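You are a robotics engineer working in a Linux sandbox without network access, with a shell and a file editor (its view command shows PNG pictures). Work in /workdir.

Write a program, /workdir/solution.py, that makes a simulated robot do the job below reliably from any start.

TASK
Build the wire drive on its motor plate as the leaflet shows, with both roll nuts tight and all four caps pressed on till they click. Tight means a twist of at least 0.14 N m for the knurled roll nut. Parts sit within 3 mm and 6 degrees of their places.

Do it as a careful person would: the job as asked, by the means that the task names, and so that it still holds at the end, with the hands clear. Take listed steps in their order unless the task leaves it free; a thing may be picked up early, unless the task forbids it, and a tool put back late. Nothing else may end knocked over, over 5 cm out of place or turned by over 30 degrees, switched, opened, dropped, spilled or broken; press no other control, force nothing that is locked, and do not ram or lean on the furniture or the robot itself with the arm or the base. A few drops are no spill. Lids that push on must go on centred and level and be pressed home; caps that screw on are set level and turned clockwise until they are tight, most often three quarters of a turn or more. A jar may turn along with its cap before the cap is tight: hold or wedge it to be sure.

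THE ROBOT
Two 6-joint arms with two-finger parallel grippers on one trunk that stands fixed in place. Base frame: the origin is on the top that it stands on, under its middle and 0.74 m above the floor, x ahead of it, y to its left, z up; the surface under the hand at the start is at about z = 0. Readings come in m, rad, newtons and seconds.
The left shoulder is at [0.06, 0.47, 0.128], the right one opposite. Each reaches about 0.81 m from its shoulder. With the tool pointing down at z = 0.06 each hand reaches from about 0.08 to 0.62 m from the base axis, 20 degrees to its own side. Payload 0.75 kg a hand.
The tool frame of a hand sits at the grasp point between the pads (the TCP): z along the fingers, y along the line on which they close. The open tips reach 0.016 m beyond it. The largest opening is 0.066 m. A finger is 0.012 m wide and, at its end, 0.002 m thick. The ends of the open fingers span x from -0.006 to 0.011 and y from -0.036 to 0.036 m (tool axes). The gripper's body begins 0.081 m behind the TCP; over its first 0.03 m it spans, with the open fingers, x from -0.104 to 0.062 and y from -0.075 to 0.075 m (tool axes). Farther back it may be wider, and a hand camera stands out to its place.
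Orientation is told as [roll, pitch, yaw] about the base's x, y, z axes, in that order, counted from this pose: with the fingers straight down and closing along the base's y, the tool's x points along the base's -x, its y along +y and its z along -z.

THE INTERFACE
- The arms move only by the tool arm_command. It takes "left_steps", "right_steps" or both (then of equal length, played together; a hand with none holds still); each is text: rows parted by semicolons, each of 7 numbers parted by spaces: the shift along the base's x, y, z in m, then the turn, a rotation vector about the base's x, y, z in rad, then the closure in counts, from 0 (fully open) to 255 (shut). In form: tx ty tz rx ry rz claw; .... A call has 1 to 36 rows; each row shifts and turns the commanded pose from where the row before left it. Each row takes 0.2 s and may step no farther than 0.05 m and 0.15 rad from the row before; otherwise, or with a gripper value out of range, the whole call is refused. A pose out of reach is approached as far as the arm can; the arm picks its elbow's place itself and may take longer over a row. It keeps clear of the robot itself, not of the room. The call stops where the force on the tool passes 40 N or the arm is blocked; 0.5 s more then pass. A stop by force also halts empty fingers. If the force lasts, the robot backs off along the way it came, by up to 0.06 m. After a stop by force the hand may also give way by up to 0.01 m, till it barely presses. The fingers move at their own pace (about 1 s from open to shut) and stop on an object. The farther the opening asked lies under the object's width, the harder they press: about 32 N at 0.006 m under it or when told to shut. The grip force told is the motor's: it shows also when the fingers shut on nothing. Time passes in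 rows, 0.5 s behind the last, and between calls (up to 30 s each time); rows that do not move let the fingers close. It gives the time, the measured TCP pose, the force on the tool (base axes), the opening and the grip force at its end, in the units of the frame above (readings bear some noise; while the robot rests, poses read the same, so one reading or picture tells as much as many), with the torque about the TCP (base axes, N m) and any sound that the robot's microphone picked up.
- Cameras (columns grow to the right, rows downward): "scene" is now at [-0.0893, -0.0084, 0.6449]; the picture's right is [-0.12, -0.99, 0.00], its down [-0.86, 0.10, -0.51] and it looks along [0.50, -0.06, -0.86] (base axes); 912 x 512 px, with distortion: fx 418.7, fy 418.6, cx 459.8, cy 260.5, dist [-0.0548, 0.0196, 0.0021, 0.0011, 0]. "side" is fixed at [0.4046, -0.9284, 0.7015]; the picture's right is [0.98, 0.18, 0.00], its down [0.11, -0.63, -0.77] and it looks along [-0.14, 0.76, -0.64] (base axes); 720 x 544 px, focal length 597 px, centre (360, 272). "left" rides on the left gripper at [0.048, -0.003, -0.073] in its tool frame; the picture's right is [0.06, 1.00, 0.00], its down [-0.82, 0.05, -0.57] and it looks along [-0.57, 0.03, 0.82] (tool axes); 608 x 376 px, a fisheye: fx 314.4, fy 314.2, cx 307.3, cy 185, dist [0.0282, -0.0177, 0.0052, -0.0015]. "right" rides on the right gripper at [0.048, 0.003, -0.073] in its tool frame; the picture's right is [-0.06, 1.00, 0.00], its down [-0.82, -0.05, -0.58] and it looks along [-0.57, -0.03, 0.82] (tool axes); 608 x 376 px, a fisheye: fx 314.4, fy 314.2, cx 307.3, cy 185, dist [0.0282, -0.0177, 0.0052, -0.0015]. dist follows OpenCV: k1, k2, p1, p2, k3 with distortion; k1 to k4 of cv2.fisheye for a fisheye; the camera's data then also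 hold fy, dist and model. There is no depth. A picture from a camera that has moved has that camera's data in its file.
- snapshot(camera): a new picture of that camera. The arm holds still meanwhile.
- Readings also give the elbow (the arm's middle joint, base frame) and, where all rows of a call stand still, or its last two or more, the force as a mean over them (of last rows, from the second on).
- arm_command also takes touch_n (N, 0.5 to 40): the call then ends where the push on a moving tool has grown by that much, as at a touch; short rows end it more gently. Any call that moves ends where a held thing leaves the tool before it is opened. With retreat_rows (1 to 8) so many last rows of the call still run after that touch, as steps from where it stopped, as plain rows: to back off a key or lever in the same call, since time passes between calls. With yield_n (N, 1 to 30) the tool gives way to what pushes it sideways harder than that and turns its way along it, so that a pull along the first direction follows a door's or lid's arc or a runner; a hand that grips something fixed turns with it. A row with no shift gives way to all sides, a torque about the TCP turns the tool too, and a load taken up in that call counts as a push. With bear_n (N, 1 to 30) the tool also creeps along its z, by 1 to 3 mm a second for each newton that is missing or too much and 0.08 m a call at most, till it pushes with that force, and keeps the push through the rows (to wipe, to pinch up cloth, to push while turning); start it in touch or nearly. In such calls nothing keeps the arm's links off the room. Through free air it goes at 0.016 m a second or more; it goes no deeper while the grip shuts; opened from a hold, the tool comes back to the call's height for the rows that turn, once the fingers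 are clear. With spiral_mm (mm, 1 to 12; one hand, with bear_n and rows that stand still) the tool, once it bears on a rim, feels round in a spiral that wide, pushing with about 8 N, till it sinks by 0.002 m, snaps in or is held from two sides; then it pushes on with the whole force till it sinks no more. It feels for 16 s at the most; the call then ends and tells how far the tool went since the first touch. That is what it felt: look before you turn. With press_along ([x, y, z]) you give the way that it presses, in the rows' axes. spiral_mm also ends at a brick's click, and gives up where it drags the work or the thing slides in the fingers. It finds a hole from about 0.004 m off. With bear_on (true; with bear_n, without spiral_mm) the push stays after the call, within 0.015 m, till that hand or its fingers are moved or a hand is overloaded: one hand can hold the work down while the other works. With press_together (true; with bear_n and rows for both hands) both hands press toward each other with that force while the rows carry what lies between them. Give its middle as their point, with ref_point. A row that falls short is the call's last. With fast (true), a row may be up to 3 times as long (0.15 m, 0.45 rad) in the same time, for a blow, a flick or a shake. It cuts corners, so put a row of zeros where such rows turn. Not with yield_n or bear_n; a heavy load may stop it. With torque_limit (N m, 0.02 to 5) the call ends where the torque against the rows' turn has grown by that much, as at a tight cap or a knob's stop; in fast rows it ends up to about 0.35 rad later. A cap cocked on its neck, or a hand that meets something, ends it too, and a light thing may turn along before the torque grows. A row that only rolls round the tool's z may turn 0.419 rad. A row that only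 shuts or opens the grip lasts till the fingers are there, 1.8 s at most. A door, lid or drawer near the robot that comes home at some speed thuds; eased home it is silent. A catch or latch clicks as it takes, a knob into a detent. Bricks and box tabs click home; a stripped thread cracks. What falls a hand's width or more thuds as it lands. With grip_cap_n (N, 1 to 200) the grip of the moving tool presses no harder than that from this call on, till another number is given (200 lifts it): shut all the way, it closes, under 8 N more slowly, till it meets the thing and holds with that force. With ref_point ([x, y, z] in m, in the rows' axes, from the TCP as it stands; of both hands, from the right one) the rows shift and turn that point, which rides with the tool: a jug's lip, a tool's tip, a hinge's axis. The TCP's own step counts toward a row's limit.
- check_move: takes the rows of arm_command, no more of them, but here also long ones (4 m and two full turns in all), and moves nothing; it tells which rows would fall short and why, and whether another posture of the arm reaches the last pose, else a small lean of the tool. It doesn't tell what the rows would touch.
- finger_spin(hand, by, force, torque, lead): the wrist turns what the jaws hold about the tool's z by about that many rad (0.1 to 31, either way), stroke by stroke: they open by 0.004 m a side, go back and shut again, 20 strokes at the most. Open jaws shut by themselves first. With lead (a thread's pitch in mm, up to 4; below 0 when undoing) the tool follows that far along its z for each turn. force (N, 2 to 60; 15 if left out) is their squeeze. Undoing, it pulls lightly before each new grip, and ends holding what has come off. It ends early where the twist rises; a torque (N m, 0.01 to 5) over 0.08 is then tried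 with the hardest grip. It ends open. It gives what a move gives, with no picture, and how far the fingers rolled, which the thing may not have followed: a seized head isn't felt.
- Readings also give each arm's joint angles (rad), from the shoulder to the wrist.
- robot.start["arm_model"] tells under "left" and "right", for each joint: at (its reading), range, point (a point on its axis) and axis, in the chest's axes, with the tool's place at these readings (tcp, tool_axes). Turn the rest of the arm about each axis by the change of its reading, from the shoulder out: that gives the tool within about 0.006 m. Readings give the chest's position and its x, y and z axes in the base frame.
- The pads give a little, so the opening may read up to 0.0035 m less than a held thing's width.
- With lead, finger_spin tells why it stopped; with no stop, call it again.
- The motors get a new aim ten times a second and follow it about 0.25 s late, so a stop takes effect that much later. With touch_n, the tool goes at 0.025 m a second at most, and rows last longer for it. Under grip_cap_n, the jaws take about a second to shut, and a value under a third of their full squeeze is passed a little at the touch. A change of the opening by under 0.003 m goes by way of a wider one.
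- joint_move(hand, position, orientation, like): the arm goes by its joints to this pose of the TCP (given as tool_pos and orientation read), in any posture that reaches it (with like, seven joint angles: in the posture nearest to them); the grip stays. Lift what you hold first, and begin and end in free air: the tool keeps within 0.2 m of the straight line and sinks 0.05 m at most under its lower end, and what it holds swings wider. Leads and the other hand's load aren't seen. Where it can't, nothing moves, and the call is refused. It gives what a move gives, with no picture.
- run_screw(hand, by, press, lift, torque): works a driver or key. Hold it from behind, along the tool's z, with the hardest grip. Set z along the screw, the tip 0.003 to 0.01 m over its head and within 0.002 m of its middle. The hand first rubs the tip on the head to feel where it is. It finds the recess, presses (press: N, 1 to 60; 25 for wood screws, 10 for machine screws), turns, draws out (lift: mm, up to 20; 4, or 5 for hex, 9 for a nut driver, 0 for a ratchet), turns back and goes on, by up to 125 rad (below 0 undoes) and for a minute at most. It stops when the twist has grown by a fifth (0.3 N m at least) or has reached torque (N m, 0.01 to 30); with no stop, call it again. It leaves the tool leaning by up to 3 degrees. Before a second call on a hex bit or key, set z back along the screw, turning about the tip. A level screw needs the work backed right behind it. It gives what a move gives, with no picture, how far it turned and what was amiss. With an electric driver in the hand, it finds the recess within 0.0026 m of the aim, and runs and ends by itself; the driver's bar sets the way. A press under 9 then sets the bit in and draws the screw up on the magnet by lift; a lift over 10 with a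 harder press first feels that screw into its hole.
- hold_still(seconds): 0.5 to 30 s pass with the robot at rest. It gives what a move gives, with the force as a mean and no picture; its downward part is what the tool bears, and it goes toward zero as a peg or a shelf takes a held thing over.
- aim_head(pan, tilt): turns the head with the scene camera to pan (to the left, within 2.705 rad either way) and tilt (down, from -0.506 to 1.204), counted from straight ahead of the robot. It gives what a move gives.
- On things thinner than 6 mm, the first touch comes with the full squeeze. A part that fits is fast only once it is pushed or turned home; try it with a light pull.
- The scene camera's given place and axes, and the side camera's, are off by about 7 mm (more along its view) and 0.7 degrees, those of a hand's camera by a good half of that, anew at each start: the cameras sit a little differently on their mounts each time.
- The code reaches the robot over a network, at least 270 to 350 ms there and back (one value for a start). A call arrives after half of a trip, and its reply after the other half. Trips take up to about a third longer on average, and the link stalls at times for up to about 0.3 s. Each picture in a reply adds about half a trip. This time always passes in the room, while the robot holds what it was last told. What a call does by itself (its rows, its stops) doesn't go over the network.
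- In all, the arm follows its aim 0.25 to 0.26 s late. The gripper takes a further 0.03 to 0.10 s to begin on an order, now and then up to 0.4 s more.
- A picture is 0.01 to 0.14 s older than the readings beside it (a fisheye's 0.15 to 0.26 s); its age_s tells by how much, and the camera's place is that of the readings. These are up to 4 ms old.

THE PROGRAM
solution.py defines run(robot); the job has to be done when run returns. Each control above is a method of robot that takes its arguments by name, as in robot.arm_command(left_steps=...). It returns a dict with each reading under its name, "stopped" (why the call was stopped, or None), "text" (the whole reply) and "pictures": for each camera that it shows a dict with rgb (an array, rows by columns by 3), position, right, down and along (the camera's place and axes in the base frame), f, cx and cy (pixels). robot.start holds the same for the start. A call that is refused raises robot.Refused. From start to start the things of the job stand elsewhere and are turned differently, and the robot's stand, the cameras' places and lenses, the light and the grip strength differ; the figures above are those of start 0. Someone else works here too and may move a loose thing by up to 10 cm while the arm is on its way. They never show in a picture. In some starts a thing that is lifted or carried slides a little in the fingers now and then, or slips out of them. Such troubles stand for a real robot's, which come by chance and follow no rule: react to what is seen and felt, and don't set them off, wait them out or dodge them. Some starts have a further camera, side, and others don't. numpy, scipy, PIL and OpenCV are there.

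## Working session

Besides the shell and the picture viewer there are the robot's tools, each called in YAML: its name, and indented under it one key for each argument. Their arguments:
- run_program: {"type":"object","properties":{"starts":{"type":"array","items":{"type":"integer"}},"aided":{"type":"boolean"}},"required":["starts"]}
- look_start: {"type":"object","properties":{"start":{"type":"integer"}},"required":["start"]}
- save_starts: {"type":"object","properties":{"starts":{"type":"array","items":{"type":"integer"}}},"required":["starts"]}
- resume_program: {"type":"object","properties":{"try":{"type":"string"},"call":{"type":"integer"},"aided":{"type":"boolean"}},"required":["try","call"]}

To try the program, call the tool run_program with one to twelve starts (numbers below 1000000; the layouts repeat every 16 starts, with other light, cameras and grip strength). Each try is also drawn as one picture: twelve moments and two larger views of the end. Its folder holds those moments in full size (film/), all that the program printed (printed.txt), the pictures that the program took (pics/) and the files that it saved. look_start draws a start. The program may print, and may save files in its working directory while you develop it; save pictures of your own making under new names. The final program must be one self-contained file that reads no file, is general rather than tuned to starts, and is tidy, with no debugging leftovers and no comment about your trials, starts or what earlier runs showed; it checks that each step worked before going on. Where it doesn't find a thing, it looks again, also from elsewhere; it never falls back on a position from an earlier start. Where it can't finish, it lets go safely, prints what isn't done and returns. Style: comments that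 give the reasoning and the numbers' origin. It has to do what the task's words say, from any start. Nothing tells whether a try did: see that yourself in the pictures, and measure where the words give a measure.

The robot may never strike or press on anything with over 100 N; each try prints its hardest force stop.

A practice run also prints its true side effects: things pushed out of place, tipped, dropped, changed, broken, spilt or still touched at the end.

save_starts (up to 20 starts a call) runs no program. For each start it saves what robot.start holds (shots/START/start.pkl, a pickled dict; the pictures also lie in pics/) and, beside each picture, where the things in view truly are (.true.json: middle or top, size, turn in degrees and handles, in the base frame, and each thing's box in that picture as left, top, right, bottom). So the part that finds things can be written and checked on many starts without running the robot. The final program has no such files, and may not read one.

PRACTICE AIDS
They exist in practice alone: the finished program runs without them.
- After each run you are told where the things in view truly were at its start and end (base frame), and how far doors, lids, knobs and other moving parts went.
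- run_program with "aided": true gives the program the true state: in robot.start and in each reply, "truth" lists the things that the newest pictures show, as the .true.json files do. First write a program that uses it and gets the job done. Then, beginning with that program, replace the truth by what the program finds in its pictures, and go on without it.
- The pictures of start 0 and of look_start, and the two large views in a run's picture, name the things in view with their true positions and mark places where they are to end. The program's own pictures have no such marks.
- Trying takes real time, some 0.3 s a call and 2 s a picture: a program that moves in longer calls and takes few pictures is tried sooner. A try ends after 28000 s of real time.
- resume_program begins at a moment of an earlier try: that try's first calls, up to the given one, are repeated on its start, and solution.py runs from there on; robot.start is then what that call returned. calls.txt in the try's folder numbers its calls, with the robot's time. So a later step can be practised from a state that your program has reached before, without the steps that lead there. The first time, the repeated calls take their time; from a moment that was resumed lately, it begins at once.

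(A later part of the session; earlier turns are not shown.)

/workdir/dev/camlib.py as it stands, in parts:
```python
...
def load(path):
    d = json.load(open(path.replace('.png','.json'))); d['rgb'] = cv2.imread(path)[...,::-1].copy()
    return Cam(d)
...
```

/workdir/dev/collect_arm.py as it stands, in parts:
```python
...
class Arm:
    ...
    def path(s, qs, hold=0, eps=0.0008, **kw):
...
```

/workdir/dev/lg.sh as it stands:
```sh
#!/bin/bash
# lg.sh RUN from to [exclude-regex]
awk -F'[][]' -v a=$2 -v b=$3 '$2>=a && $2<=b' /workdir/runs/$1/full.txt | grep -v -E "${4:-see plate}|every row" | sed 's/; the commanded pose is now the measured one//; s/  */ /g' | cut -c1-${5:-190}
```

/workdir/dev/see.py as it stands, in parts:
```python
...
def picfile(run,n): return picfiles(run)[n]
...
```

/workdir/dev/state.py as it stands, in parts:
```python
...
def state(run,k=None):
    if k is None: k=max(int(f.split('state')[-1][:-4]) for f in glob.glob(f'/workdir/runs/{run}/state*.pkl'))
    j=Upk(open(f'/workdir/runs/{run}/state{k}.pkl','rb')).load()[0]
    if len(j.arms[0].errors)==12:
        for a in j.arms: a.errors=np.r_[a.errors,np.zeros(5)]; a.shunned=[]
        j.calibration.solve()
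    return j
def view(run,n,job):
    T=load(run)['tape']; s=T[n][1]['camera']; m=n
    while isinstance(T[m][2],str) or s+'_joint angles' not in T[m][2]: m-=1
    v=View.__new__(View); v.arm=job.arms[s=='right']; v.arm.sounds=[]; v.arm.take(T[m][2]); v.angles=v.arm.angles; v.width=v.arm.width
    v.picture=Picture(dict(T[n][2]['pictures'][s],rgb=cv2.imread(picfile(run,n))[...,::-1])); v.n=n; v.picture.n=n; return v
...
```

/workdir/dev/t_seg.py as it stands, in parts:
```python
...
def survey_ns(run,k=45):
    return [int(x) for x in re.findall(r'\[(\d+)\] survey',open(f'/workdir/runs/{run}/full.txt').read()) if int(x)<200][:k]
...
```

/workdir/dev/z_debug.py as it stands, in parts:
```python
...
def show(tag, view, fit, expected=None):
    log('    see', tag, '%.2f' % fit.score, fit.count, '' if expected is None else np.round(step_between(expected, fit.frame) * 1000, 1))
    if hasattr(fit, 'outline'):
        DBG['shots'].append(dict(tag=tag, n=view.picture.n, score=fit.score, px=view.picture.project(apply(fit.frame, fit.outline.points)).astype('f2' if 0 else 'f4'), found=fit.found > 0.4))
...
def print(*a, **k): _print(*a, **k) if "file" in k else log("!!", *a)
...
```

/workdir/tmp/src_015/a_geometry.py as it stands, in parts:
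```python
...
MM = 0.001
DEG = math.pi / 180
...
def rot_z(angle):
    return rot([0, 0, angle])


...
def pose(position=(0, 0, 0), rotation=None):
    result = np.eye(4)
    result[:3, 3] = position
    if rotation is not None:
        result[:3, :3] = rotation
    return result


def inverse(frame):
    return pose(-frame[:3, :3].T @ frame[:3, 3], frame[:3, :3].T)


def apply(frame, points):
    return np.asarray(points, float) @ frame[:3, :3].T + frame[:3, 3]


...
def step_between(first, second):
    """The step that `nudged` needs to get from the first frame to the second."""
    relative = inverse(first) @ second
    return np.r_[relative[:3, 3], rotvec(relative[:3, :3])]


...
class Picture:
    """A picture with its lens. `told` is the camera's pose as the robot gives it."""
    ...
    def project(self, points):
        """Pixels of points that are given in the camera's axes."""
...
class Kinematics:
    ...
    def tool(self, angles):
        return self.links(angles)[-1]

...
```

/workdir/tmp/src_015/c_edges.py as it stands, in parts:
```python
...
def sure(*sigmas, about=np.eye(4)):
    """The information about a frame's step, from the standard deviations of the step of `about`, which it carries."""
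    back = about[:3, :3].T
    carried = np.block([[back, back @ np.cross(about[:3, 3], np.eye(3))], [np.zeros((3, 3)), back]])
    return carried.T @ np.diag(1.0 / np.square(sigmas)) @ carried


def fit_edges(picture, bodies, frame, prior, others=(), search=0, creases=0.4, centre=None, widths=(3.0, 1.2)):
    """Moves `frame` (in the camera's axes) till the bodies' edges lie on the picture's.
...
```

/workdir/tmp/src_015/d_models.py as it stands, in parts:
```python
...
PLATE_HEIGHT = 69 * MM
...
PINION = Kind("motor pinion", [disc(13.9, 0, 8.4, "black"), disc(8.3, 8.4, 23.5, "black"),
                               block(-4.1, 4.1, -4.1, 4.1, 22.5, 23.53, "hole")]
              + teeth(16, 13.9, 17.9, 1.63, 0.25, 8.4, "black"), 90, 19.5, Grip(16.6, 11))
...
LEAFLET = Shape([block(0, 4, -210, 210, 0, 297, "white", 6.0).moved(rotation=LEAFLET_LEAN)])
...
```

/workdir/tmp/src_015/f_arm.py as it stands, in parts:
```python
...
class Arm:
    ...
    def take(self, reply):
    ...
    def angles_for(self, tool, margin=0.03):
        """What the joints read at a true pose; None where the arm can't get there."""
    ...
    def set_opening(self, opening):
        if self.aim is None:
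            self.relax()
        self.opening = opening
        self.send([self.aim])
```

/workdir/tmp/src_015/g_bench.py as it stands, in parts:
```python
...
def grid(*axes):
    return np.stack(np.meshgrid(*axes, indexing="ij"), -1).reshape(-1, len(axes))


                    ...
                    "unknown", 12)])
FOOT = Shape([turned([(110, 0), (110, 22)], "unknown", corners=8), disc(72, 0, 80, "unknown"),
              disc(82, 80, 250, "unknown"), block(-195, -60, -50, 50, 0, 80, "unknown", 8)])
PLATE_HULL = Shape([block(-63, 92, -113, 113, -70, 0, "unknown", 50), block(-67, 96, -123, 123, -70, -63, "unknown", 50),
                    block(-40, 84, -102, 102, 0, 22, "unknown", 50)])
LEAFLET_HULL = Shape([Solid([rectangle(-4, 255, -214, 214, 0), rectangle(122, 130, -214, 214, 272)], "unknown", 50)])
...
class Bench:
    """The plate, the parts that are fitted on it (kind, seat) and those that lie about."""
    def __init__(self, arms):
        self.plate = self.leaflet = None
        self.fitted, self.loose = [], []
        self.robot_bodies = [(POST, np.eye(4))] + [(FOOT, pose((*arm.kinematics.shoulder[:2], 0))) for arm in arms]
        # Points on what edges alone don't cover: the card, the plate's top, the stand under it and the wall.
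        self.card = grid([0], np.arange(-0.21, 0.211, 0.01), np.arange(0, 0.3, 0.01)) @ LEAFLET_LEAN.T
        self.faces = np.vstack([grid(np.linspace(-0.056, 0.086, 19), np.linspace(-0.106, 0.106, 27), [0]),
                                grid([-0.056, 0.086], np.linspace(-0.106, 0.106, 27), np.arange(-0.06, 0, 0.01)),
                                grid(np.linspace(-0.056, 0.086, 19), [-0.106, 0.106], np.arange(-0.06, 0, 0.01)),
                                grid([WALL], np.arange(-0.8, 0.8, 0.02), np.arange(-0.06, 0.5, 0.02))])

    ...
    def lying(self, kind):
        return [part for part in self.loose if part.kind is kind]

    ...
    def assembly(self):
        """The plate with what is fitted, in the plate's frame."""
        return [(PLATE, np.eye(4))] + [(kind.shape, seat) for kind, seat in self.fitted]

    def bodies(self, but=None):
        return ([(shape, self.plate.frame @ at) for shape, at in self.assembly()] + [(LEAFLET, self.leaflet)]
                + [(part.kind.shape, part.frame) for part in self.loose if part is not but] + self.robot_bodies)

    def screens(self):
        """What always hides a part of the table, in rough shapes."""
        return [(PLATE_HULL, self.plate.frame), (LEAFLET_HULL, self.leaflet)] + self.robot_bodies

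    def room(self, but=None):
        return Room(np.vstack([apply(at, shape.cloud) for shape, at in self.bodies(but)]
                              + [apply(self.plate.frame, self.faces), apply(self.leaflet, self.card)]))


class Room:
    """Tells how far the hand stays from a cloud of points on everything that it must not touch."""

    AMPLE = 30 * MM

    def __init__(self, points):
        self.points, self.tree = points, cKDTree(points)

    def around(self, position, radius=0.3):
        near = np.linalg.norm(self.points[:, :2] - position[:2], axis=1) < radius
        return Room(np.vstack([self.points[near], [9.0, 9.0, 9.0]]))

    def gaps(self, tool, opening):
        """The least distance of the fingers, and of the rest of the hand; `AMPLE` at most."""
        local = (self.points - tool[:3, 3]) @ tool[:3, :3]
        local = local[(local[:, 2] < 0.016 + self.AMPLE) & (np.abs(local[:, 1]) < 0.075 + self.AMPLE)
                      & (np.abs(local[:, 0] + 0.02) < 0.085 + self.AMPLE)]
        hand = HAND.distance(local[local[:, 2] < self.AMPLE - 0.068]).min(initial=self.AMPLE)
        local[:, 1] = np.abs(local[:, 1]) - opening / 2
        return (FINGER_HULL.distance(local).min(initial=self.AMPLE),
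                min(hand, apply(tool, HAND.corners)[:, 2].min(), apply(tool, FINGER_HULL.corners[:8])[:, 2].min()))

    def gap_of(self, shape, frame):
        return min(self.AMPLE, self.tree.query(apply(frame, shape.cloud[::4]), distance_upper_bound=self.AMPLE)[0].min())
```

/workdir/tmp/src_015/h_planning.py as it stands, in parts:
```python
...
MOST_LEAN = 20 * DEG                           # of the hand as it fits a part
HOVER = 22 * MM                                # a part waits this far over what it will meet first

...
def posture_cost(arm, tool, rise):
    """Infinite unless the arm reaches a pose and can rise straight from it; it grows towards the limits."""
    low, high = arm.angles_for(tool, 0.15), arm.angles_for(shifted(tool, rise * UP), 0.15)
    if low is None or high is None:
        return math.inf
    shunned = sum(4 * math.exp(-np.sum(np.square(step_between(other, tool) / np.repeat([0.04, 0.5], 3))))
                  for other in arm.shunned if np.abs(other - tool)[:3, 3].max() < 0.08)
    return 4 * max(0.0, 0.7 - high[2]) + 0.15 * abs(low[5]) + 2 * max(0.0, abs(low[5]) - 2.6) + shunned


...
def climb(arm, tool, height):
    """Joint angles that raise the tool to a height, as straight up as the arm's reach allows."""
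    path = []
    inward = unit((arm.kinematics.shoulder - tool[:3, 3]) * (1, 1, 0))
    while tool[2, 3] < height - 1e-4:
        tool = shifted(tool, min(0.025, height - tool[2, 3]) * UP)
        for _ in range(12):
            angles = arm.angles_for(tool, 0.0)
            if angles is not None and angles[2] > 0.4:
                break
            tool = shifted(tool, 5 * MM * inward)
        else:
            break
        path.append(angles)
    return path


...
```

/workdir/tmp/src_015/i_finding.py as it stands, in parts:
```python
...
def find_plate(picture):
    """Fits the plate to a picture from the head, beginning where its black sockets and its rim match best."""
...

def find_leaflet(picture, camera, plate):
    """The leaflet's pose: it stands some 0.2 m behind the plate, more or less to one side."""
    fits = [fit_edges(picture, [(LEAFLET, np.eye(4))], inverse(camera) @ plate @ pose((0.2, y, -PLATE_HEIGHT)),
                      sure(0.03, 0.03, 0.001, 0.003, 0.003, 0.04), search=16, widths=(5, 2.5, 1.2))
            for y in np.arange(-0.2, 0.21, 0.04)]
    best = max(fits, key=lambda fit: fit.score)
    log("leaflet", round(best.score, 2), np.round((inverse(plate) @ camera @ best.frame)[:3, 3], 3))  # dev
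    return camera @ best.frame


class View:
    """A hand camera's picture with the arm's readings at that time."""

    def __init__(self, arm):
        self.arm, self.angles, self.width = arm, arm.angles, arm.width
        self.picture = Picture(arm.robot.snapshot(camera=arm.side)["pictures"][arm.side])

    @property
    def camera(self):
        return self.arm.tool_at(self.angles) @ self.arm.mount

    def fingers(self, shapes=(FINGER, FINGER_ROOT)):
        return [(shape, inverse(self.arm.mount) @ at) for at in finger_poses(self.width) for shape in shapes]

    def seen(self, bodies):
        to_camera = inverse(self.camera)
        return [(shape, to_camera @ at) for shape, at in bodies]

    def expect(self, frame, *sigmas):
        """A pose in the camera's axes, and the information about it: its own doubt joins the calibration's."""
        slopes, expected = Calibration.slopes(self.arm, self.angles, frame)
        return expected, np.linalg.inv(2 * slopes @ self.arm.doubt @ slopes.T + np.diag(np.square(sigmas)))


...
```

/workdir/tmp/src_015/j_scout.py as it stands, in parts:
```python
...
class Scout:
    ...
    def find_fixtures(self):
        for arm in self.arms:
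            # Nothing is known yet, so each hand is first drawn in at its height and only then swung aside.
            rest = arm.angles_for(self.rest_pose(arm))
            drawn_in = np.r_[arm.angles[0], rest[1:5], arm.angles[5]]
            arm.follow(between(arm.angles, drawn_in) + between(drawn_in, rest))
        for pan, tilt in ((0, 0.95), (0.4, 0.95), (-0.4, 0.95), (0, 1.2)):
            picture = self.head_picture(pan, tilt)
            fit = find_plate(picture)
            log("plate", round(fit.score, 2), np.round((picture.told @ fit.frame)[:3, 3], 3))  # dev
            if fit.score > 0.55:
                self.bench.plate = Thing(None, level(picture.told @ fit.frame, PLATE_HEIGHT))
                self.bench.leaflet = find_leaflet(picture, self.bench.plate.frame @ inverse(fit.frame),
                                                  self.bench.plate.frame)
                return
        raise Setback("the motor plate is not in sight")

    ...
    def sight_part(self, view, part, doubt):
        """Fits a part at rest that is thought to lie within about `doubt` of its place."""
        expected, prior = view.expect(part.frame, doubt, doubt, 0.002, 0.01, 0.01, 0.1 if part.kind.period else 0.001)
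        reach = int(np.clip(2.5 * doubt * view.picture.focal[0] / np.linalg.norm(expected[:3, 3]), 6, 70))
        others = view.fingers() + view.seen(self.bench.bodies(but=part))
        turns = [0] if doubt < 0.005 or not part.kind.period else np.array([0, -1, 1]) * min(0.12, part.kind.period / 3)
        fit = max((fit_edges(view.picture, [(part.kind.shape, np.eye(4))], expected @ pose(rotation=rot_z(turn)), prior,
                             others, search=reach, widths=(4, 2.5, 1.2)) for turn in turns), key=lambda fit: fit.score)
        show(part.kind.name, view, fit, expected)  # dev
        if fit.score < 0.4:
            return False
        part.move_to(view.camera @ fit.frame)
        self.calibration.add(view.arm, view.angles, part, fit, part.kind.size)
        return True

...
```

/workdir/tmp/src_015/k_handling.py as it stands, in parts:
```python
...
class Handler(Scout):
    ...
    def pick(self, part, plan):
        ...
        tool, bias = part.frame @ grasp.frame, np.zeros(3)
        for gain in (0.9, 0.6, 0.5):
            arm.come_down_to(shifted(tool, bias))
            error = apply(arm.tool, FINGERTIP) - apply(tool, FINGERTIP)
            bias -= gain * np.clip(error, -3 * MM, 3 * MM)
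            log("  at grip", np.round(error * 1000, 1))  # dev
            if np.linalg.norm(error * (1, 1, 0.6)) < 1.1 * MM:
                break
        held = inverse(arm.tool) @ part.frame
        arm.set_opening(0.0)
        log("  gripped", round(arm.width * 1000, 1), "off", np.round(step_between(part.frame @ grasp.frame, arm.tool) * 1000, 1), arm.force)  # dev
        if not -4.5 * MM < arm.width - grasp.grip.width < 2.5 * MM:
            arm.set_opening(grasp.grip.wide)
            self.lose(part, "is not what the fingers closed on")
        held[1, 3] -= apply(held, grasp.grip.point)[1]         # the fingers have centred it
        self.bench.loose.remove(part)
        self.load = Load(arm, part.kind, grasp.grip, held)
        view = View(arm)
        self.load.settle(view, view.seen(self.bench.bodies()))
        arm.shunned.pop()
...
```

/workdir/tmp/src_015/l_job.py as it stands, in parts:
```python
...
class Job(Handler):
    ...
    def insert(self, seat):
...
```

View /workdir/tmp/a.png

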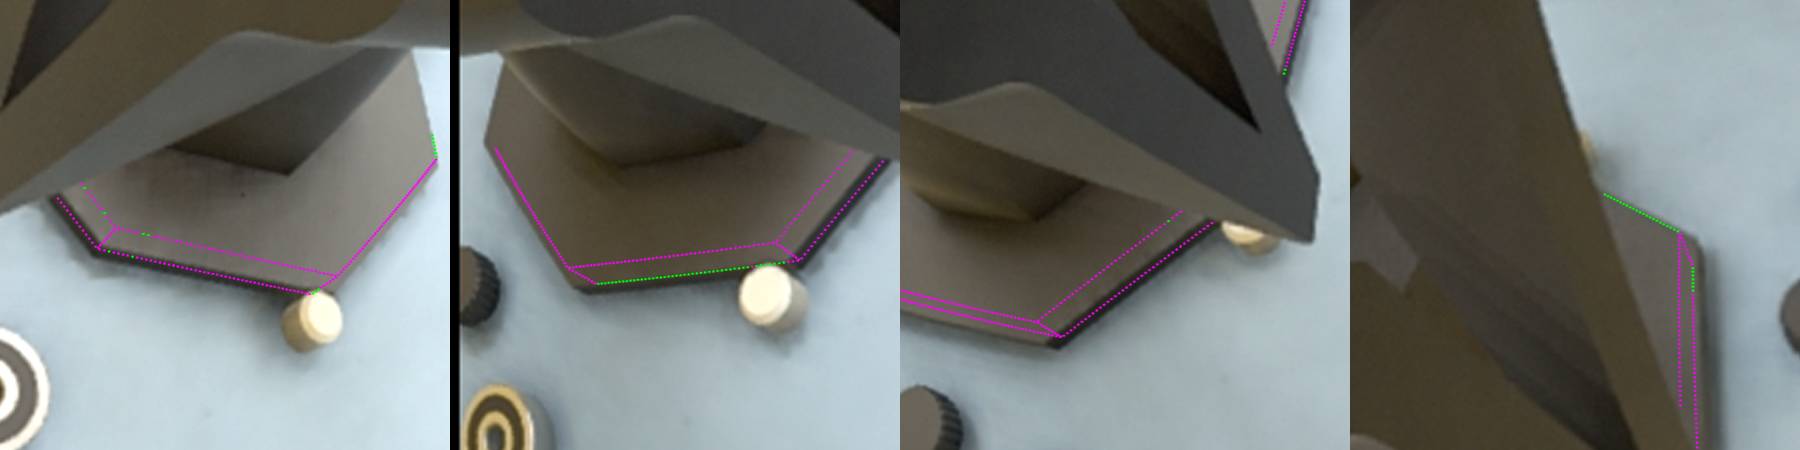

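```bash
cd /workdir/dev; grep -h DROP ../runs/0*/full.txt | cut -c1-120 | sed 's/  */ /g'; cat > t_pin.py <<'E'
from state import *
np.set_printoptions(suppress=True,linewidth=200,precision=2)
for run in sorted(os.path.basename(r) for r in glob.glob('/workdir/runs/015_*')):
    j=state(run,0); ns=[s['n'] for s in load(run)['shots'] if s['tag'] in('motor pinion','held motor pinion')][:3]; part=j.bench.lying(PINION)[0]; out=[]
    for n,doubt in zip(ns,(0.006,0.002,0.002)):
        v=view(run,n,j)
        if not j.sight_part(v,part,doubt): out.append('--'); continue
        e,prior=v.expect(part.frame,0.002,0.002,0.002,0.01,0.01,0.1)
        fs=[fit_edges(v.picture,[(PINION.shape,np.eye(4))],e@pose(rotation=rot_z(k*22.5*DEG)),prior,v.fingers(),search=6,widths=(4,2.5,1.2)) for k in range(4)]
        out.append(str(np.array([f.score for f in fs])))
    print(run[4:],*out)
E
python3 t_pin.py
```

```text
[3486] DROP from [ 0.28 -0.017 0.172] {'name': 'spring tensioner', 'centre': [0.231, -0.001, 0.011], 'size': [0.022
[332] DROP from [0.094 0.091 0.173] {'name': 'drive gear', 'centre': [0.082, 0.116, 0.011], 'size': [0.056, 0.055, 0.
[1073] DROP from [ 0.406 -0.011 0.046] {'name': 'smooth pressure roll', 'centre': [0.406, -0.015, 0.006], 'size': [0
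[1361] DROP from [ 0.355 -0.282 0.041] {'name': 'smooth pressure roll', 'centre': [0.353, -0.279, 0.006], 'size': [0
[182] DROP from [ 0.395 -0.112 0.065] {'name': 'drive gear', 'centre': [0.401, -0.115, 0.011], 'size': [0.056, 0.055
[1293] DROP from [ 0.281 -0.324 0.178] {'name': 'smooth pressure roll', 'centre': [0.221, -0.297, 0.006], 'size': [0
start1 [0.51 0.47 0.5  0.57] [0.55 0.5  0.53 0.62] [0.5  0.47 0.49 0.58]
start10 [0.8  0.7  0.63 0.69] [0.74 0.65 0.65 0.66] [0.68 0.59 0.59 0.61]
start11 [0.67 0.59 0.55 0.59] [0.69 0.61 0.58 0.61] [0.65 0.55 0.52 0.57]
start12 [0.72 0.65 0.61 0.65] [0.75 0.67 0.65 0.67] [0.68 0.61 0.59 0.61]
start13 [0.64 0.57 0.54 0.59] [0.7  0.63 0.59 0.63] [0.64 0.54 0.5  0.56]
start14 [0.56 0.63 0.55 0.52] [0.62 0.7  0.62 0.6 ] [0.56 0.63 0.54 0.53]
start15 [0.72 0.65 0.62 0.65] [0.77 0.71 0.66 0.7 ] [0.71 0.63 0.6  0.64]
start3 [0.7  0.63 0.59 0.62] [0.74 0.67 0.63 0.66] [0.67 0.59 0.57 0.59]
start4 [0.76 0.68 0.64 0.68] [0.73 0.65 0.63 0.66] [0.71 0.62 0.6  0.64]
start7 [0.64 0.71 0.64 0.61] [0.65 0.72 0.65 0.62] [0.58 0.66 0.59 0.54]
start8 [0.64 0.56 0.53 0.57] [0.69 0.62 0.6  0.62] [0.66 0.55 0.55 0.56]
start9 [0.74 0.66 0.63 0.67] [0.73 0.66 0.63 0.66] [0.7  0.62 0.57 0.6 ]
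```

```bash
cd /workdir; for f in runs/01[25]_start*/full.txt; do grep -E "##|too near|out of reach|fell short|no clear" $f | grep -B1 Setback | grep -v '^--' | sed 's/cost.*lean/lean/; s/t=.*//; s/!! Setback: the//' | tr '\n' ' ' | sed 's/\[[0-9]*\] ##/\n/g; s/  */ /g' | cut -c1-130 | sed "s|^|${f:5:11}|"; done | grep lean; grep -h "out of reach" runs/015*/full.txt | grep '~' | cut -c1-330 | head -3
```

```text
[898]       ~ arm_command right hand out of reach, approached as far as the arm can: row 1 (row 1: the arm would meet the robot's body; short by 0.005 m and 0.0 rad)
[903]       ~ arm_command right hand out of reach, approached as far as the arm can: row 1 (row 1: the arm would meet the robot's body; short by 0.019 m and 0.0 rad)
[907]       ~ arm_command right hand out of reach, approached as far as the arm can: row 1 (row 1: the arm would meet the robot's body; short by 0.013 m and 0.0 rad)
```

```bash
cd /workdir; python3 - <<'E'
import glob,re
for f in sorted(glob.glob('runs/01[25]_start*/full.txt')):
    last=''
    for l in open(f):
        if '##' in l: last=re.sub(r'cost \S+|t=.*','',l.strip())
        if re.search('Setback.*(too near|out of|fell short|no clear)',l): print(f[5:16],re.sub(' +',' ',last)[:75],l.strip()[-28:])
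E
```

```text
012_start2/ [174] ## drive gear [0.146 0.363] left lean 0 final  me too near the robot's body
012_start2/ [178] ## drive gear [0.146 0.363] left lean 10 final  me too near the robot's body
012_start2/ [183] ## drive gear [0.146 0.363] left lean -20 final  ft arm stopped: out of reach
012_start2/ [187] ## drive gear [0.146 0.363] left lean -20 final  me too near the robot's body
015_start3/ [1033] ## pressure roll [0.177 0.378] left lean 0 final  me too near the robot's body
015_start3/ [1037] ## pressure roll [0.177 0.378] left lean 0 final  me too near the robot's body
015_start3/ [1041] ## pressure roll [0.178 0.378] left lean -10 final  me too near the robot's body
015_start3/ [1045] ## pressure roll [0.178 0.378] left lean -10 final  me too near the robot's body
015_start4/ [797] ## inlet guide [0.214 0.371] left lean 0 final  me too near the robot's body
015_start4/ [1069] ## pressure roll [0.088 0.054] right lean 0 final  me too near the robot's body
015_start7/ [1059] ## yellow pressure arm [ 0.183 -0.538] right lean 10 final  me too near the robot's body
015_start8/ [884] ## pivot cap [ 0.199 -0.472] right lean 10 final  me too near the robot's body
015_start8/ [890] ## pivot cap [ 0.199 -0.472] right lean 10 final  me too near the robot's body
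015_start8/ [894] ## pivot cap [ 0.199 -0.472] right lean -20 final  ht arm stopped: out of reach
015_start8/ [898] ## pivot cap [ 0.199 -0.472] right lean -30 [ 0.29 -0.3 ]  ht arm stopped: out of reach
015_start8/ [903] ## pivot cap [ 0.199 -0.472] right lean 40 [ 0.29 -0.3 ]  ht arm stopped: out of reach
015_start8/ [907] ## pivot cap [ 0.199 -0.472] right lean 40 [ 0.29 -0.3 ]  ht arm stopped: out of reach
```

```bash
cd /workdir/dev; ./lg.sh 015_start8 884 925 "see plate" 210; cat > t_x.py <<'E'
from state import *
np.set_printoptions(suppress=True,linewidth=200,precision=2)
run=sys.argv[1]; j=state(run); T=load(run)['tape']; a=j.arms[1]
for n in range(int(sys.argv[2]),int(sys.argv[3])):
    name,kw,r=T[n]
    if name in('joint_move','arm_command') and not isinstance(r,str):
        a.take(r); print(n,name,(a.tool[:3,3]-a.kinematics.shoulder*(1,1,0))*100,'z',a.tool[:3,2],'x',a.tool[:3,0],a.angles)
E
python3 t_x.py 015_start8 885 916
```

```text
[884] see seated orange pressure arm 0.90 102 [-0.2 0.1 0.2 -7.2 -5.2 9. ]
[884] TRUE [0.364, 0.0, 0.087] [0.072, 0.101] yaw -90.0 tilt 0 off [ 2. 2. -0.]
[884] checkpoint 12
[884] ## pivot cap [ 0.199 -0.472] right cost 4.7 lean 10 final t=1451 real=1868 cpu=151
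[889] see pivot cap 0.80 89 [ 0. 0. 0.1 -0.8 -0.5 -0. ]
[890] ~ check_move right hand would fall short: row 1, 2 (row 1: the arm would meet the robot's body; short by 0.031 m and 0.017 rad; no clear posture reaches the last pose from here; it does with the tool turn
[890] !! Setback: the right arm would come too near the robot's body
[890] ## pivot cap [ 0.199 -0.472] right cost 4.8 lean 10 final t=1464 real=1878 cpu=153
[893] see pivot cap 0.77 89 [-0.1 0.1 -0.2 0.3 -0.9 -0. ]
[894] ~ check_move right hand would fall short: row 1, 2 (row 1: the arm would meet the robot's body; short by 0.008 m and 0.0 rad; no clear posture reaches the last pose from here; it does with the tool turned
[894] !! Setback: the right arm would come too near the robot's body
[894] ## pivot cap [ 0.199 -0.472] right cost 8.2 lean -20 final t=1474 real=1889 cpu=155
[897] joint_move refused 67, in call
[898] ~ arm_command right hand out of reach, approached as far as the arm can: row 1 (row 1: the arm would meet the robot's body; short by 0.005 m and 0.0 rad)
[898] !! Setback: the right arm stopped: out of reach
[898] ## pivot cap [ 0.199 -0.472] right cost 9.0 lean -30 [ 0.29 -0.3 ] t=1489 real=1897 cpu=156
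[902] joint_move refused 67, in call
[903] ~ arm_command right hand out of reach, approached as far as the arm can: row 1 (row 1: the arm would meet the robot's body; short by 0.019 m and 0.0 rad)
[903] !! Setback: the right arm stopped: out of reach
[903] ## pivot cap [ 0.199 -0.472] right cost 10.6 lean 40 [ 0.29 -0.3 ] t=1507 real=1909 cpu=159
[906] joint_move refused 67, in call
[907] ~ arm_command right hand out of reach, approached as far as the arm can: row 1 (row 1: the arm would meet the robot's body; short by 0.013 m and 0.0 rad)
[907] !! Setback: the right arm stopped: out of reach
[907] ## pivot cap [ 0.199 -0.472] right cost 10.6 lean 40 [ 0.29 -0.3 ] t=1520 real=1919 cpu=162
[909] ~ arm_command right hand out of reach, approached as far as the arm can: row 8 (row 8: joint 5 at its end (1 is at the shoulder); short by 0.004 m and 0.0 rad)
[909] !! Setback: the right arm stopped: out of reach
[909] ## pivot cap [ 0.199 -0.472] right cost 10.9 lean 40 [ 0.29 -0.3 ] t=1526 real=1926 cpu=163
[913] see pivot cap 0.90 87 [ 0. -0.3 0.2 -1.9 2.5 0.1]
[919] see pivot cap 0.83 86 [ 0.5 0.4 0.5 -1.1 2. 0.5]
[921] at grip [-3.3 0.1 2.5]
[923] at grip [-0.3 0. 0.6]
[924] gripped 15.5 off [ 0.3 0.4 0.4 -1.2 21.6 0.4] [1.1 0. 5.6]
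[925] see held pivot cap 0.77 82 
[925] moved in hand 0 [ 0.1 0. 0. -0. -0. -0. ]
885 arm_command [23.91 -0.12 24.07] z [ 0.01 -0.   -1.  ] x [-1.   -0.   -0.01] [-0.02 -0.2   1.73  0.04  1.59  0.01]
886 joint_move [23.91 -0.12 24.07] z [ 0.01 -0.   -1.  ] x [-1.   -0.   -0.01] [-0.02 -0.2   1.73  0.04  1.59  0.01]
887 arm_command [14.16 -0.39 10.92] z [-0.13  0.11 -0.98] x [-0.78  0.6   0.17] [-0.16 -0.37  2.3   0.13  1.34  0.49]
888 joint_move [14.32 -0.44  8.36] z [-0.14  0.11 -0.98] x [-0.78  0.6   0.18] [-0.16 -0.31  2.36  0.13  1.23  0.48]
891 arm_command [14.25  0.13 11.01] z [-0.14 -0.1  -0.98] x [-0.79 -0.59  0.17] [ 0.11 -0.36  2.3  -0.04  1.34 -0.47]
892 joint_move [14.35  0.03  8.38] z [-0.14 -0.11 -0.98] x [-0.79 -0.58  0.17] [ 0.11 -0.31  2.36 -0.05  1.23 -0.46]
895 arm_command [14.   -0.46 18.67] z [-0.19  0.28 -0.94] x [ 0.53 -0.78 -0.34] [-0.34 -0.36  2.07  0.25  1.7  -2.48]
896 arm_command [13.91 -0.36 11.16] z [-0.19  0.28 -0.94] x [ 0.53 -0.78 -0.34] [-0.34 -0.29  2.28  0.25  1.42 -2.53]
898 arm_command [14.02 -0.33  9.19] z [-0.19  0.28 -0.94] x [ 0.53 -0.78 -0.34] [-0.33 -0.25  2.32  0.25  1.34 -2.54]
899 joint_move [13.88 -0.27  9.16] z [-0.2   0.29 -0.94] x [ 0.53 -0.77 -0.35] [-0.33 -0.24  2.32  0.25  1.34 -2.55]
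900 arm_command [21.28 -0.15 31.14] z [-0.3  -0.19 -0.93] x [-0.83  0.53  0.15] [ 0.12 -0.06  1.41 -0.14  2.1   0.63]
901 arm_command [13.96  0.29 11.15] z [-0.23 -0.45 -0.86] x [ 0.38  0.78 -0.5 ] [ 0.45 -0.19  2.26 -0.26  1.49  2.59]
903 arm_command [14.02  0.31 10.67] z [-0.23 -0.45 -0.87] x [ 0.37  0.78 -0.5 ] [ 0.45 -0.18  2.27 -0.26  1.47  2.59]
904 joint_move [13.91  0.23 10.69] z [-0.23 -0.45 -0.86] x [ 0.37  0.78 -0.51] [ 0.45 -0.18  2.27 -0.26  1.47  2.59]
905 arm_command [13.99 -1.14 10.59] z [-0.21  0.61 -0.76] x [-0.25  0.72  0.65] [-0.64 -0.06  2.25  0.41  1.54  0.5 ]
907 arm_command [14.07 -1.21  9.52] z [-0.22  0.61 -0.76] x [-0.25  0.72  0.65] [-0.64 -0.03  2.27  0.41  1.5   0.49]
908 joint_move [13.96 -1.11  9.55] z [-0.22  0.61 -0.76] x [-0.25  0.72  0.65] [-0.64 -0.03  2.27  0.41  1.51  0.49]
909 arm_command [13.78 -1.1  29.31] z [-0.22  0.61 -0.76] x [-0.25  0.72  0.65] [-0.64 -0.24  1.75  0.5   2.18  0.79]
910 joint_move [13.73 -1.1  29.32] z [-0.23  0.61 -0.76] x [-0.25  0.72  0.65] [-0.64 -0.24  1.75  0.5   2.19  0.79]
911 arm_command [14.74  0.03 10.58] z [-0.65 -0.04 -0.76] x [-0.76 -0.05  0.65] [ 0.02  0.11  2.08  0.02  1.64 -0.02]
912 joint_move [14.71  0.01  8.31] z [-0.65 -0.04 -0.76] x [-0.75 -0.06  0.65] [ 0.02  0.16  2.12  0.02  1.56 -0.02]
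915 arm_command [14.62 -0.08  5.74] z [-0.66 -0.01 -0.75] x [-0.75 -0.02  0.66] [-0.    0.23  2.15  0.03  1.46  0.  ]
```

```bash
cd /workdir; cat dev/t_note.py; python3 - <<'E'
import re
def sub(f,a,b,n=1):
    s=open(f).read(); assert s.count(a)>=1,(f,a); open(f,'w').write(s.replace(a,b) if n==0 else s.replace(a,b,n))
open('dev/ed.py','w').write('''def sub(f,a,b):
    import glob; f=glob.glob('/workdir/src/'+f+'_*.py')[0] if len(f)==1 else f
    s=open(f).read(); assert s.count(a)==1,(f,a,s.count(a)); open(f,'w').write(s.replace(a,b))
def cut(f,a,b,new):
    "replace from a up to (not including) b"
    import glob; f=glob.glob('/workdir/src/'+f+'_*.py')[0] if len(f)==1 else f
    s=open(f).read(); assert s.count(a)==1,(f,a,s.count(a)); i=s.index(a); k=s.index(b,i+1) if b else len(s); open(f,'w').write(s[:i]+new+s[k:])
''')
E
sed -n 1,135p src/a_geometry.py | grep -v '^$' | head -110
```

```text
from t_seg import *
import builtins
for run in sys.argv[1:]:
  j=state(run,0); e=state(run); j.bench.loose=[]; j.glimpses=[]; L=[]
  builtins.log=lambda *a: L.append((n,)+a)
  def err():
    return ' '.join('%s %s'%(a.side[0],np.round(1000*np.abs([(inverse(j.bench.plate.frame)@a.tool_at(q)-inverse(e.bench.plate.frame)@b.tool_at(q))[:3,3] for arm,q,t,_,_ in e.calibration.sightings if arm is b and t is not None]).max(0),1)) for a,b in zip(j.arms,e.arms))
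  e0=err(); t=time.time()
  for n in survey_ns(run): j.note(view(run,n,j))
  print(run,len(j.bench.loose),'glimpses',len(j.glimpses),'sightings',len(j.calibration.sightings),'cpu %.0f'%(time.time()-t),e0,'->',err())
  for l in L:
      if l[1]=="gone" or l[-1]: print('  ',*l)
  T=Upk(open(f'/workdir/runs/{run}/state0.pkl','rb')).load()[1]
  D=[(p.middle-min((t['centre'] for t in T),key=lambda c:np.linalg.norm(p.middle-c)))[:2]*1000 for p in j.bench.loose if not p.kind.period or p.kind in (GEAR,PINION)]; D=np.array([d for d in D if np.abs(d).max()<15])
  print('  vs truth mean',D.mean(0).round(1),'sd',D.std(0).round(1),'plate',j.bench.plate.frame[:2,3].round(4),round(yaw_of(j.bench.plate.frame),4))
  for a,b in zip(j.arms,e.arms):
    print('  ',a.side,(a.errors*1000).round(0),'\n        ',(b.errors*1000).round(0))
    for name,sel in (('fing',lambda t:t is None),('plate',lambda t:t is j.bench.plate),('part',lambda t:t is not None and t.kind)):
      c=[]
      for arm,q,t,seen,I in j.calibration.sightings:
        if arm is a and sel(t): g=step_between(Calibration.slopes(arm,q,None if t is None else t.frame)[1],seen); c.append(g@I@g)
      print('     ',name,np.round(c if len(c)<10 else np.percentile(c,[25,50,75,90,100])))
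import math
import re
import cv2
import numpy as np
from scipy.spatial import cKDTree
MM = 0.001
DEG = math.pi / 180
UP = np.array([0.0, 0.0, 1.0])
FINGERS_DOWN = np.diag([-1.0, 1.0, -1.0])      # the tool's axes at roll = pitch = yaw = 0
# ----------------------------------------------------------------------------------------------
# Poses (4 x 4 matrices) and cameras
# ----------------------------------------------------------------------------------------------
def rot(vector):
    return cv2.Rodrigues(np.asarray(vector, float))[0]
def rot_x(angle):
    return rot([angle, 0, 0])
def rot_y(angle):
    return rot([0, angle, 0])
def rot_z(angle):
    return rot([0, 0, angle])
def rotvec(matrix):
    skew = np.array([matrix[2, 1] - matrix[1, 2], matrix[0, 2] - matrix[2, 0], matrix[1, 0] - matrix[0, 1]]) / 2
    sine, cosine = np.linalg.norm(skew), (np.trace(matrix) - 1) / 2
    if cosine < -0.99:
        return cv2.Rodrigues(np.ascontiguousarray(matrix))[0].ravel()
    return skew if sine < 1e-9 else skew * math.atan2(sine, cosine) / sine
def pose(position=(0, 0, 0), rotation=None):
    result = np.eye(4)
    result[:3, 3] = position
    if rotation is not None:
        result[:3, :3] = rotation
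    return result
def inverse(frame):
    return pose(-frame[:3, :3].T @ frame[:3, 3], frame[:3, :3].T)
def apply(frame, points):
    return np.asarray(points, float) @ frame[:3, :3].T + frame[:3, 3]
def shifted(frame, shift):
    return pose(frame[:3, 3] + shift, frame[:3, :3])
def nudged(frame, step):
    """The frame after a small step (shift, turn) that is given in its own axes."""
    return frame @ pose(step[:3], rot(step[3:]))
def step_between(first, second):
    """The step that `nudged` needs to get from the first frame to the second."""
    relative = inverse(first) @ second
    return np.r_[relative[:3, 3], rotvec(relative[:3, :3])]
def yaw_of(frame):
    return math.atan2(frame[1, 0], frame[0, 0])
def wrap(angle, period=2 * math.pi):
    return (angle + period / 2) % period - period / 2
def unit(vectors):
    vectors = np.asarray(vectors, float)
    return vectors / (np.linalg.norm(vectors, axis=-1, keepdims=True) + 1e-12)
class Picture:
    """A picture with its lens. `told` is the camera's pose as the robot gives it."""
    def __init__(self, data):
        self.rgb = np.ascontiguousarray(data["rgb"], dtype=np.uint8)
        self.height, self.width = self.rgb.shape[:2]
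        left, _, right = np.linalg.svd(np.array([data["right"], data["down"], data["along"]], float).T)
        self.told = pose(data["position"], left @ right)
        self.focal = np.array([data["f"], data.get("fy", data["f"])], float)
        self.centre = np.array([data["cx"], data["cy"]], float)
        self.dist = np.array(data.get("dist", np.zeros(5)), float)
        self.fisheye = data.get("model") == "fisheye"
    def project(self, points):
        """Pixels of points that are given in the camera's axes."""
        k = self.dist
        if self.fisheye:
            radius = np.hypot(points[..., 0], points[..., 1]) + 1e-12
            angle = np.minimum(np.arctan2(radius, points[..., 2]), 1.5)
            a2 = angle * angle
            scale = angle * (1 + a2 * (k[0] + a2 * (k[1] + a2 * (k[2] + a2 * k[3])))) / radius
            plane = scale[..., None] * points[..., :2]
        else:
            depth = np.maximum(points[..., 2], 0.02)
            x, y = points[..., 0] / depth, points[..., 1] / depth
            r2 = np.minimum(x * x + y * y, 4.0)
            gain = 1 + r2 * (k[0] + r2 * (k[1] + r2 * k[4]))
            plane = np.stack([x * gain + 2 * k[2] * x * y + k[3] * (r2 + 2 * x * x),
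                              y * gain + k[2] * (r2 + 2 * y * y) + 2 * k[3] * x * y], -1)
        return plane * self.focal + self.centre
    def rays(self, pixels):
        """Unit rays through pixels, in the camera's axes."""
        plane = (np.asarray(pixels, float) - self.centre) / self.focal
        k = self.dist
        if self.fisheye:
            bent = np.linalg.norm(plane, axis=-1) + 1e-12
            angle = bent
            for _ in range(5):
                a2 = angle * angle
                angle = bent / (1 + a2 * (k[0] + a2 * (k[1] + a2 * (k[2] + a2 * k[3]))))
            return np.concatenate([plane * (np.sin(angle) / bent)[..., None], np.cos(angle)[..., None]], -1)
        flat = cv2.undistortPoints(plane.reshape(-1, 1, 2), np.eye(3), k).reshape(plane.shape)
        return unit(np.concatenate([flat, np.ones_like(flat[..., :1])], -1))
# ----------------------------------------------------------------------------------------------
# The arm's kinematics
# ----------------------------------------------------------------------------------------------
```

```bash
cd /workdir/dev; cat > /tmp/e1.py <<'E'
from ed import *
# leaflet in the plate's frame, thin foot plate
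sub('g','[(110, 0), (110, 22)]','[(110, 0), (110, 8)]')
sub('g','''        self.plate = self.leaflet = None
''','''        self.plate = self.leaflet = None       # the leaflet's pose is kept in the plate's frame
''')
cut('g','    def bodies(self','class Room','''    def bodies(self, but=None):
        return ([(shape, self.plate.frame @ at) for shape, at in self.assembly() + [(LEAFLET, self.leaflet)]]
                + [(part.kind.shape, part.frame) for part in self.loose if part is not but] + self.robot_bodies)

    def screens(self):
        """What always hides a part of the table, in rough shapes."""
        return [(PLATE_HULL, self.plate.frame), (LEAFLET_HULL, self.plate.frame @ self.leaflet)] + self.robot_bodies

    def room(self, but=None):
        faces = apply(self.plate.frame, np.vstack([self.faces, apply(self.leaflet, self.card)]))
        return Room(np.vstack([apply(at, shape.cloud) for shape, at in self.bodies(but)] + [faces]))


''')
cut('i','def find_leaflet','class View','''def find_leaflet(picture, plate):
    """The leaflet's pose in the plate's frame: it stands some 0.2 m behind it, more or less to one side."""
    fits = [fit_edges(picture, [(LEAFLET, np.eye(4))], plate @ pose((0.2, y, -PLATE_HEIGHT)),
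                      sure(0.03, 0.03, 0.001, 0.003, 0.003, 0.04), search=16, widths=(5, 2.5, 1.2))
            for y in np.arange(-0.2, 0.21, 0.04)]
    return inverse(plate) @ max(fits, key=lambda fit: fit.score).frame


''')
cut('j','                self.bench.leaflet = find_leaflet','                return\n','''                self.bench.leaflet = find_leaflet(picture, fit.frame)
''')
# keep the rail off the turret
sub('h','''HOVER = 22 * MM ''','''RAIL = grid([-0.03, 0.03], np.linspace(-0.075, 0.075, 5), [-0.06])     # the robot keeps these 0.11 m off its shoulders' axes
HOVER = 22 * MM ''')
sub('h','''    return 4 * max(0.0, 0.7 - high[2]) + 0.15 * abs(low[5]) + 2 * max(0.0, abs(low[5]) - 2.6) + shunned''',
'''    cramped = 500 * max(0.0, 0.12 - np.linalg.norm((apply(tool, RAIL) - arm.kinematics.shoulder)[:, :2], axis=1).min())
    return 4 * max(0.0, 0.7 - high[2]) + 0.15 * abs(low[5]) + 2 * max(0.0, abs(low[5]) - 2.6) + shunned + cramped''')
sub('h','''            angles = arm.angles_for(tool, 0.0)
''','''            angles = arm.angles_for(tool)
''')
# pinion's four turns
cut('j','        turns = [0] if doubt','        show(part.kind.name','''
        def best_fit(start, turns, search):
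            return max((fit_edges(view.picture, [(part.kind.shape, np.eye(4))], start @ pose(rotation=rot_z(turn)), prior,
                                  others, search, widths=(4, 2.5, 1.2)) for turn in turns), key=lambda fit: fit.score)

        unsure = doubt > 5 * MM and part.kind.period
        fit = best_fit(expected, np.array([0, -1, 1] if unsure else [0]) * min(0.12, part.kind.period / 3), reach)
        if unsure and part.kind is PINION:     # only its small square hole tells four of its teeth apart
            fit = best_fit(fit.frame, np.arange(4) * PINION.period / 4, 6)
''')
sub('k','''        held = inverse(arm.tool) @ part.frame
        arm.set_opening(0.0)
''','''        arm.set_opening(0.0)
        held = inverse(arm.tool) @ part.frame
''')
E
python3 - <<'E'
import sys; sys.path.insert(0,'/workdir/dev'); exec(open('/tmp/e1.py').read())
sub('/workdir/dev/state.py','''    return j
def view''','''    if abs(j.bench.leaflet[2,3])<0.03:
        T=load(run)['tape']; n=[i for i,t in enumerate(T) if t[0]=='snapshot' and t[1]['camera']=='scene'][-1]
        P=Picture(dict(T[n][2]['pictures']['scene'],rgb=cv2.imread(picfile(run,n))[...,::-1])); j.bench.leaflet=find_leaflet(P,find_plate(P).frame); j.bench.robot_bodies=Bench(j.arms).robot_bodies
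    return j
def view''')
E
cat > t_leaf.py <<'E'
from t_seg import *
np.set_printoptions(suppress=True,linewidth=200,precision=1)
for run in sys.argv[1:]:
    j=state(run,0); out=[]
    for n in survey_ns(run):
        v=view(run,n,j); e=inverse(v.camera)@j.bench.plate.frame@j.bench.leaflet
        f=fit_edges(v.picture,[(LEAFLET,np.eye(4))],e,sure(.01,.01,.001,.003,.003,.02),v.fingers()+v.seen(j.bench.screens()[:1]),search=14,widths=(5,2.5,1.2))
        if f.count>50 and f.score>0.4: out.append(step_between(e,f.frame)[[0,1,5]]*1000)
    print(run,j.bench.leaflet[:3,3]*1000,len(out),np.median(out,0) if out else '',np.std(out,0) if out else '')
E
python3 t_leaf.py 015_start13 015_start1 015_start3 015_start4 015_start7 015_start8 015_start10
```

```text
015_start13 [205.4 -24.  -69.6] 5 [-11.1   1.2  -4.2] [2.9 4.7 7.3]
015_start1 [196.6   2.2 -65.6] 3 [-3.5 -4.4 12.5] [1.2 0.6 1.5]
015_start3 [209.3  76.  -69.8] 5 [-10.2   0.4  -0.8] [2.6 6.6 9.4]
015_start4 [208.9  -0.3 -71.1] 4 [-10.3  -0.8  -8. ] [3.6 2.5 8.5]
015_start7 [215.8 -15.9 -70. ] 3 [-8.6 -2.3 -5.4] [3.1 4.4 1.3]
015_start8 [207.7  14.4 -70.4] 5 [-12.3   0.4   0.8] [1.9 4.1 1.4]
015_start10 [216.8  -8.6 -70.2] 3 [-9.5  0.8 -2.6] [1.6 7.1 4.8]
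```

```bash
cd /workdir/dev; cat > t_leaf2.py <<'E'
from t_seg import *
run='015_start13'; j=state(run,0); T=load(run)['tape']; n=[i for i,t in enumerate(T) if t[0]=='snapshot' and t[1]['camera']=='scene'][-1]
P=Picture(dict(T[n][2]['pictures']['scene'],rgb=cv2.imread(picfile(run,n))[...,::-1])); F=find_plate(P).frame
def draw(P,fr,k):
    im=cv2.resize(gam(P.rgb[...,::-1]),None,fx=k,fy=k,interpolation=cv2.INTER_CUBIC)
    for q in P.project(apply(fr,LEAFLET.cloud)): cv2.circle(im,tuple(int(a) for a in (q+.5)*k),1,(255,0,255),-1)
    return im
ims=[draw(P,F@j.bench.leaflet,1.9)[80:456,600:1208]]
for n in (203,206,211,219,224):
    v=view(run,n,j); ims.append(draw(v.picture,inverse(v.camera)@j.bench.plate.frame@j.bench.leaflet,1))
plot.grid(ims,3,'/workdir/tmp/a.png')
E
python3 t_leaf2.py && echo ok
```

```text
ok
```

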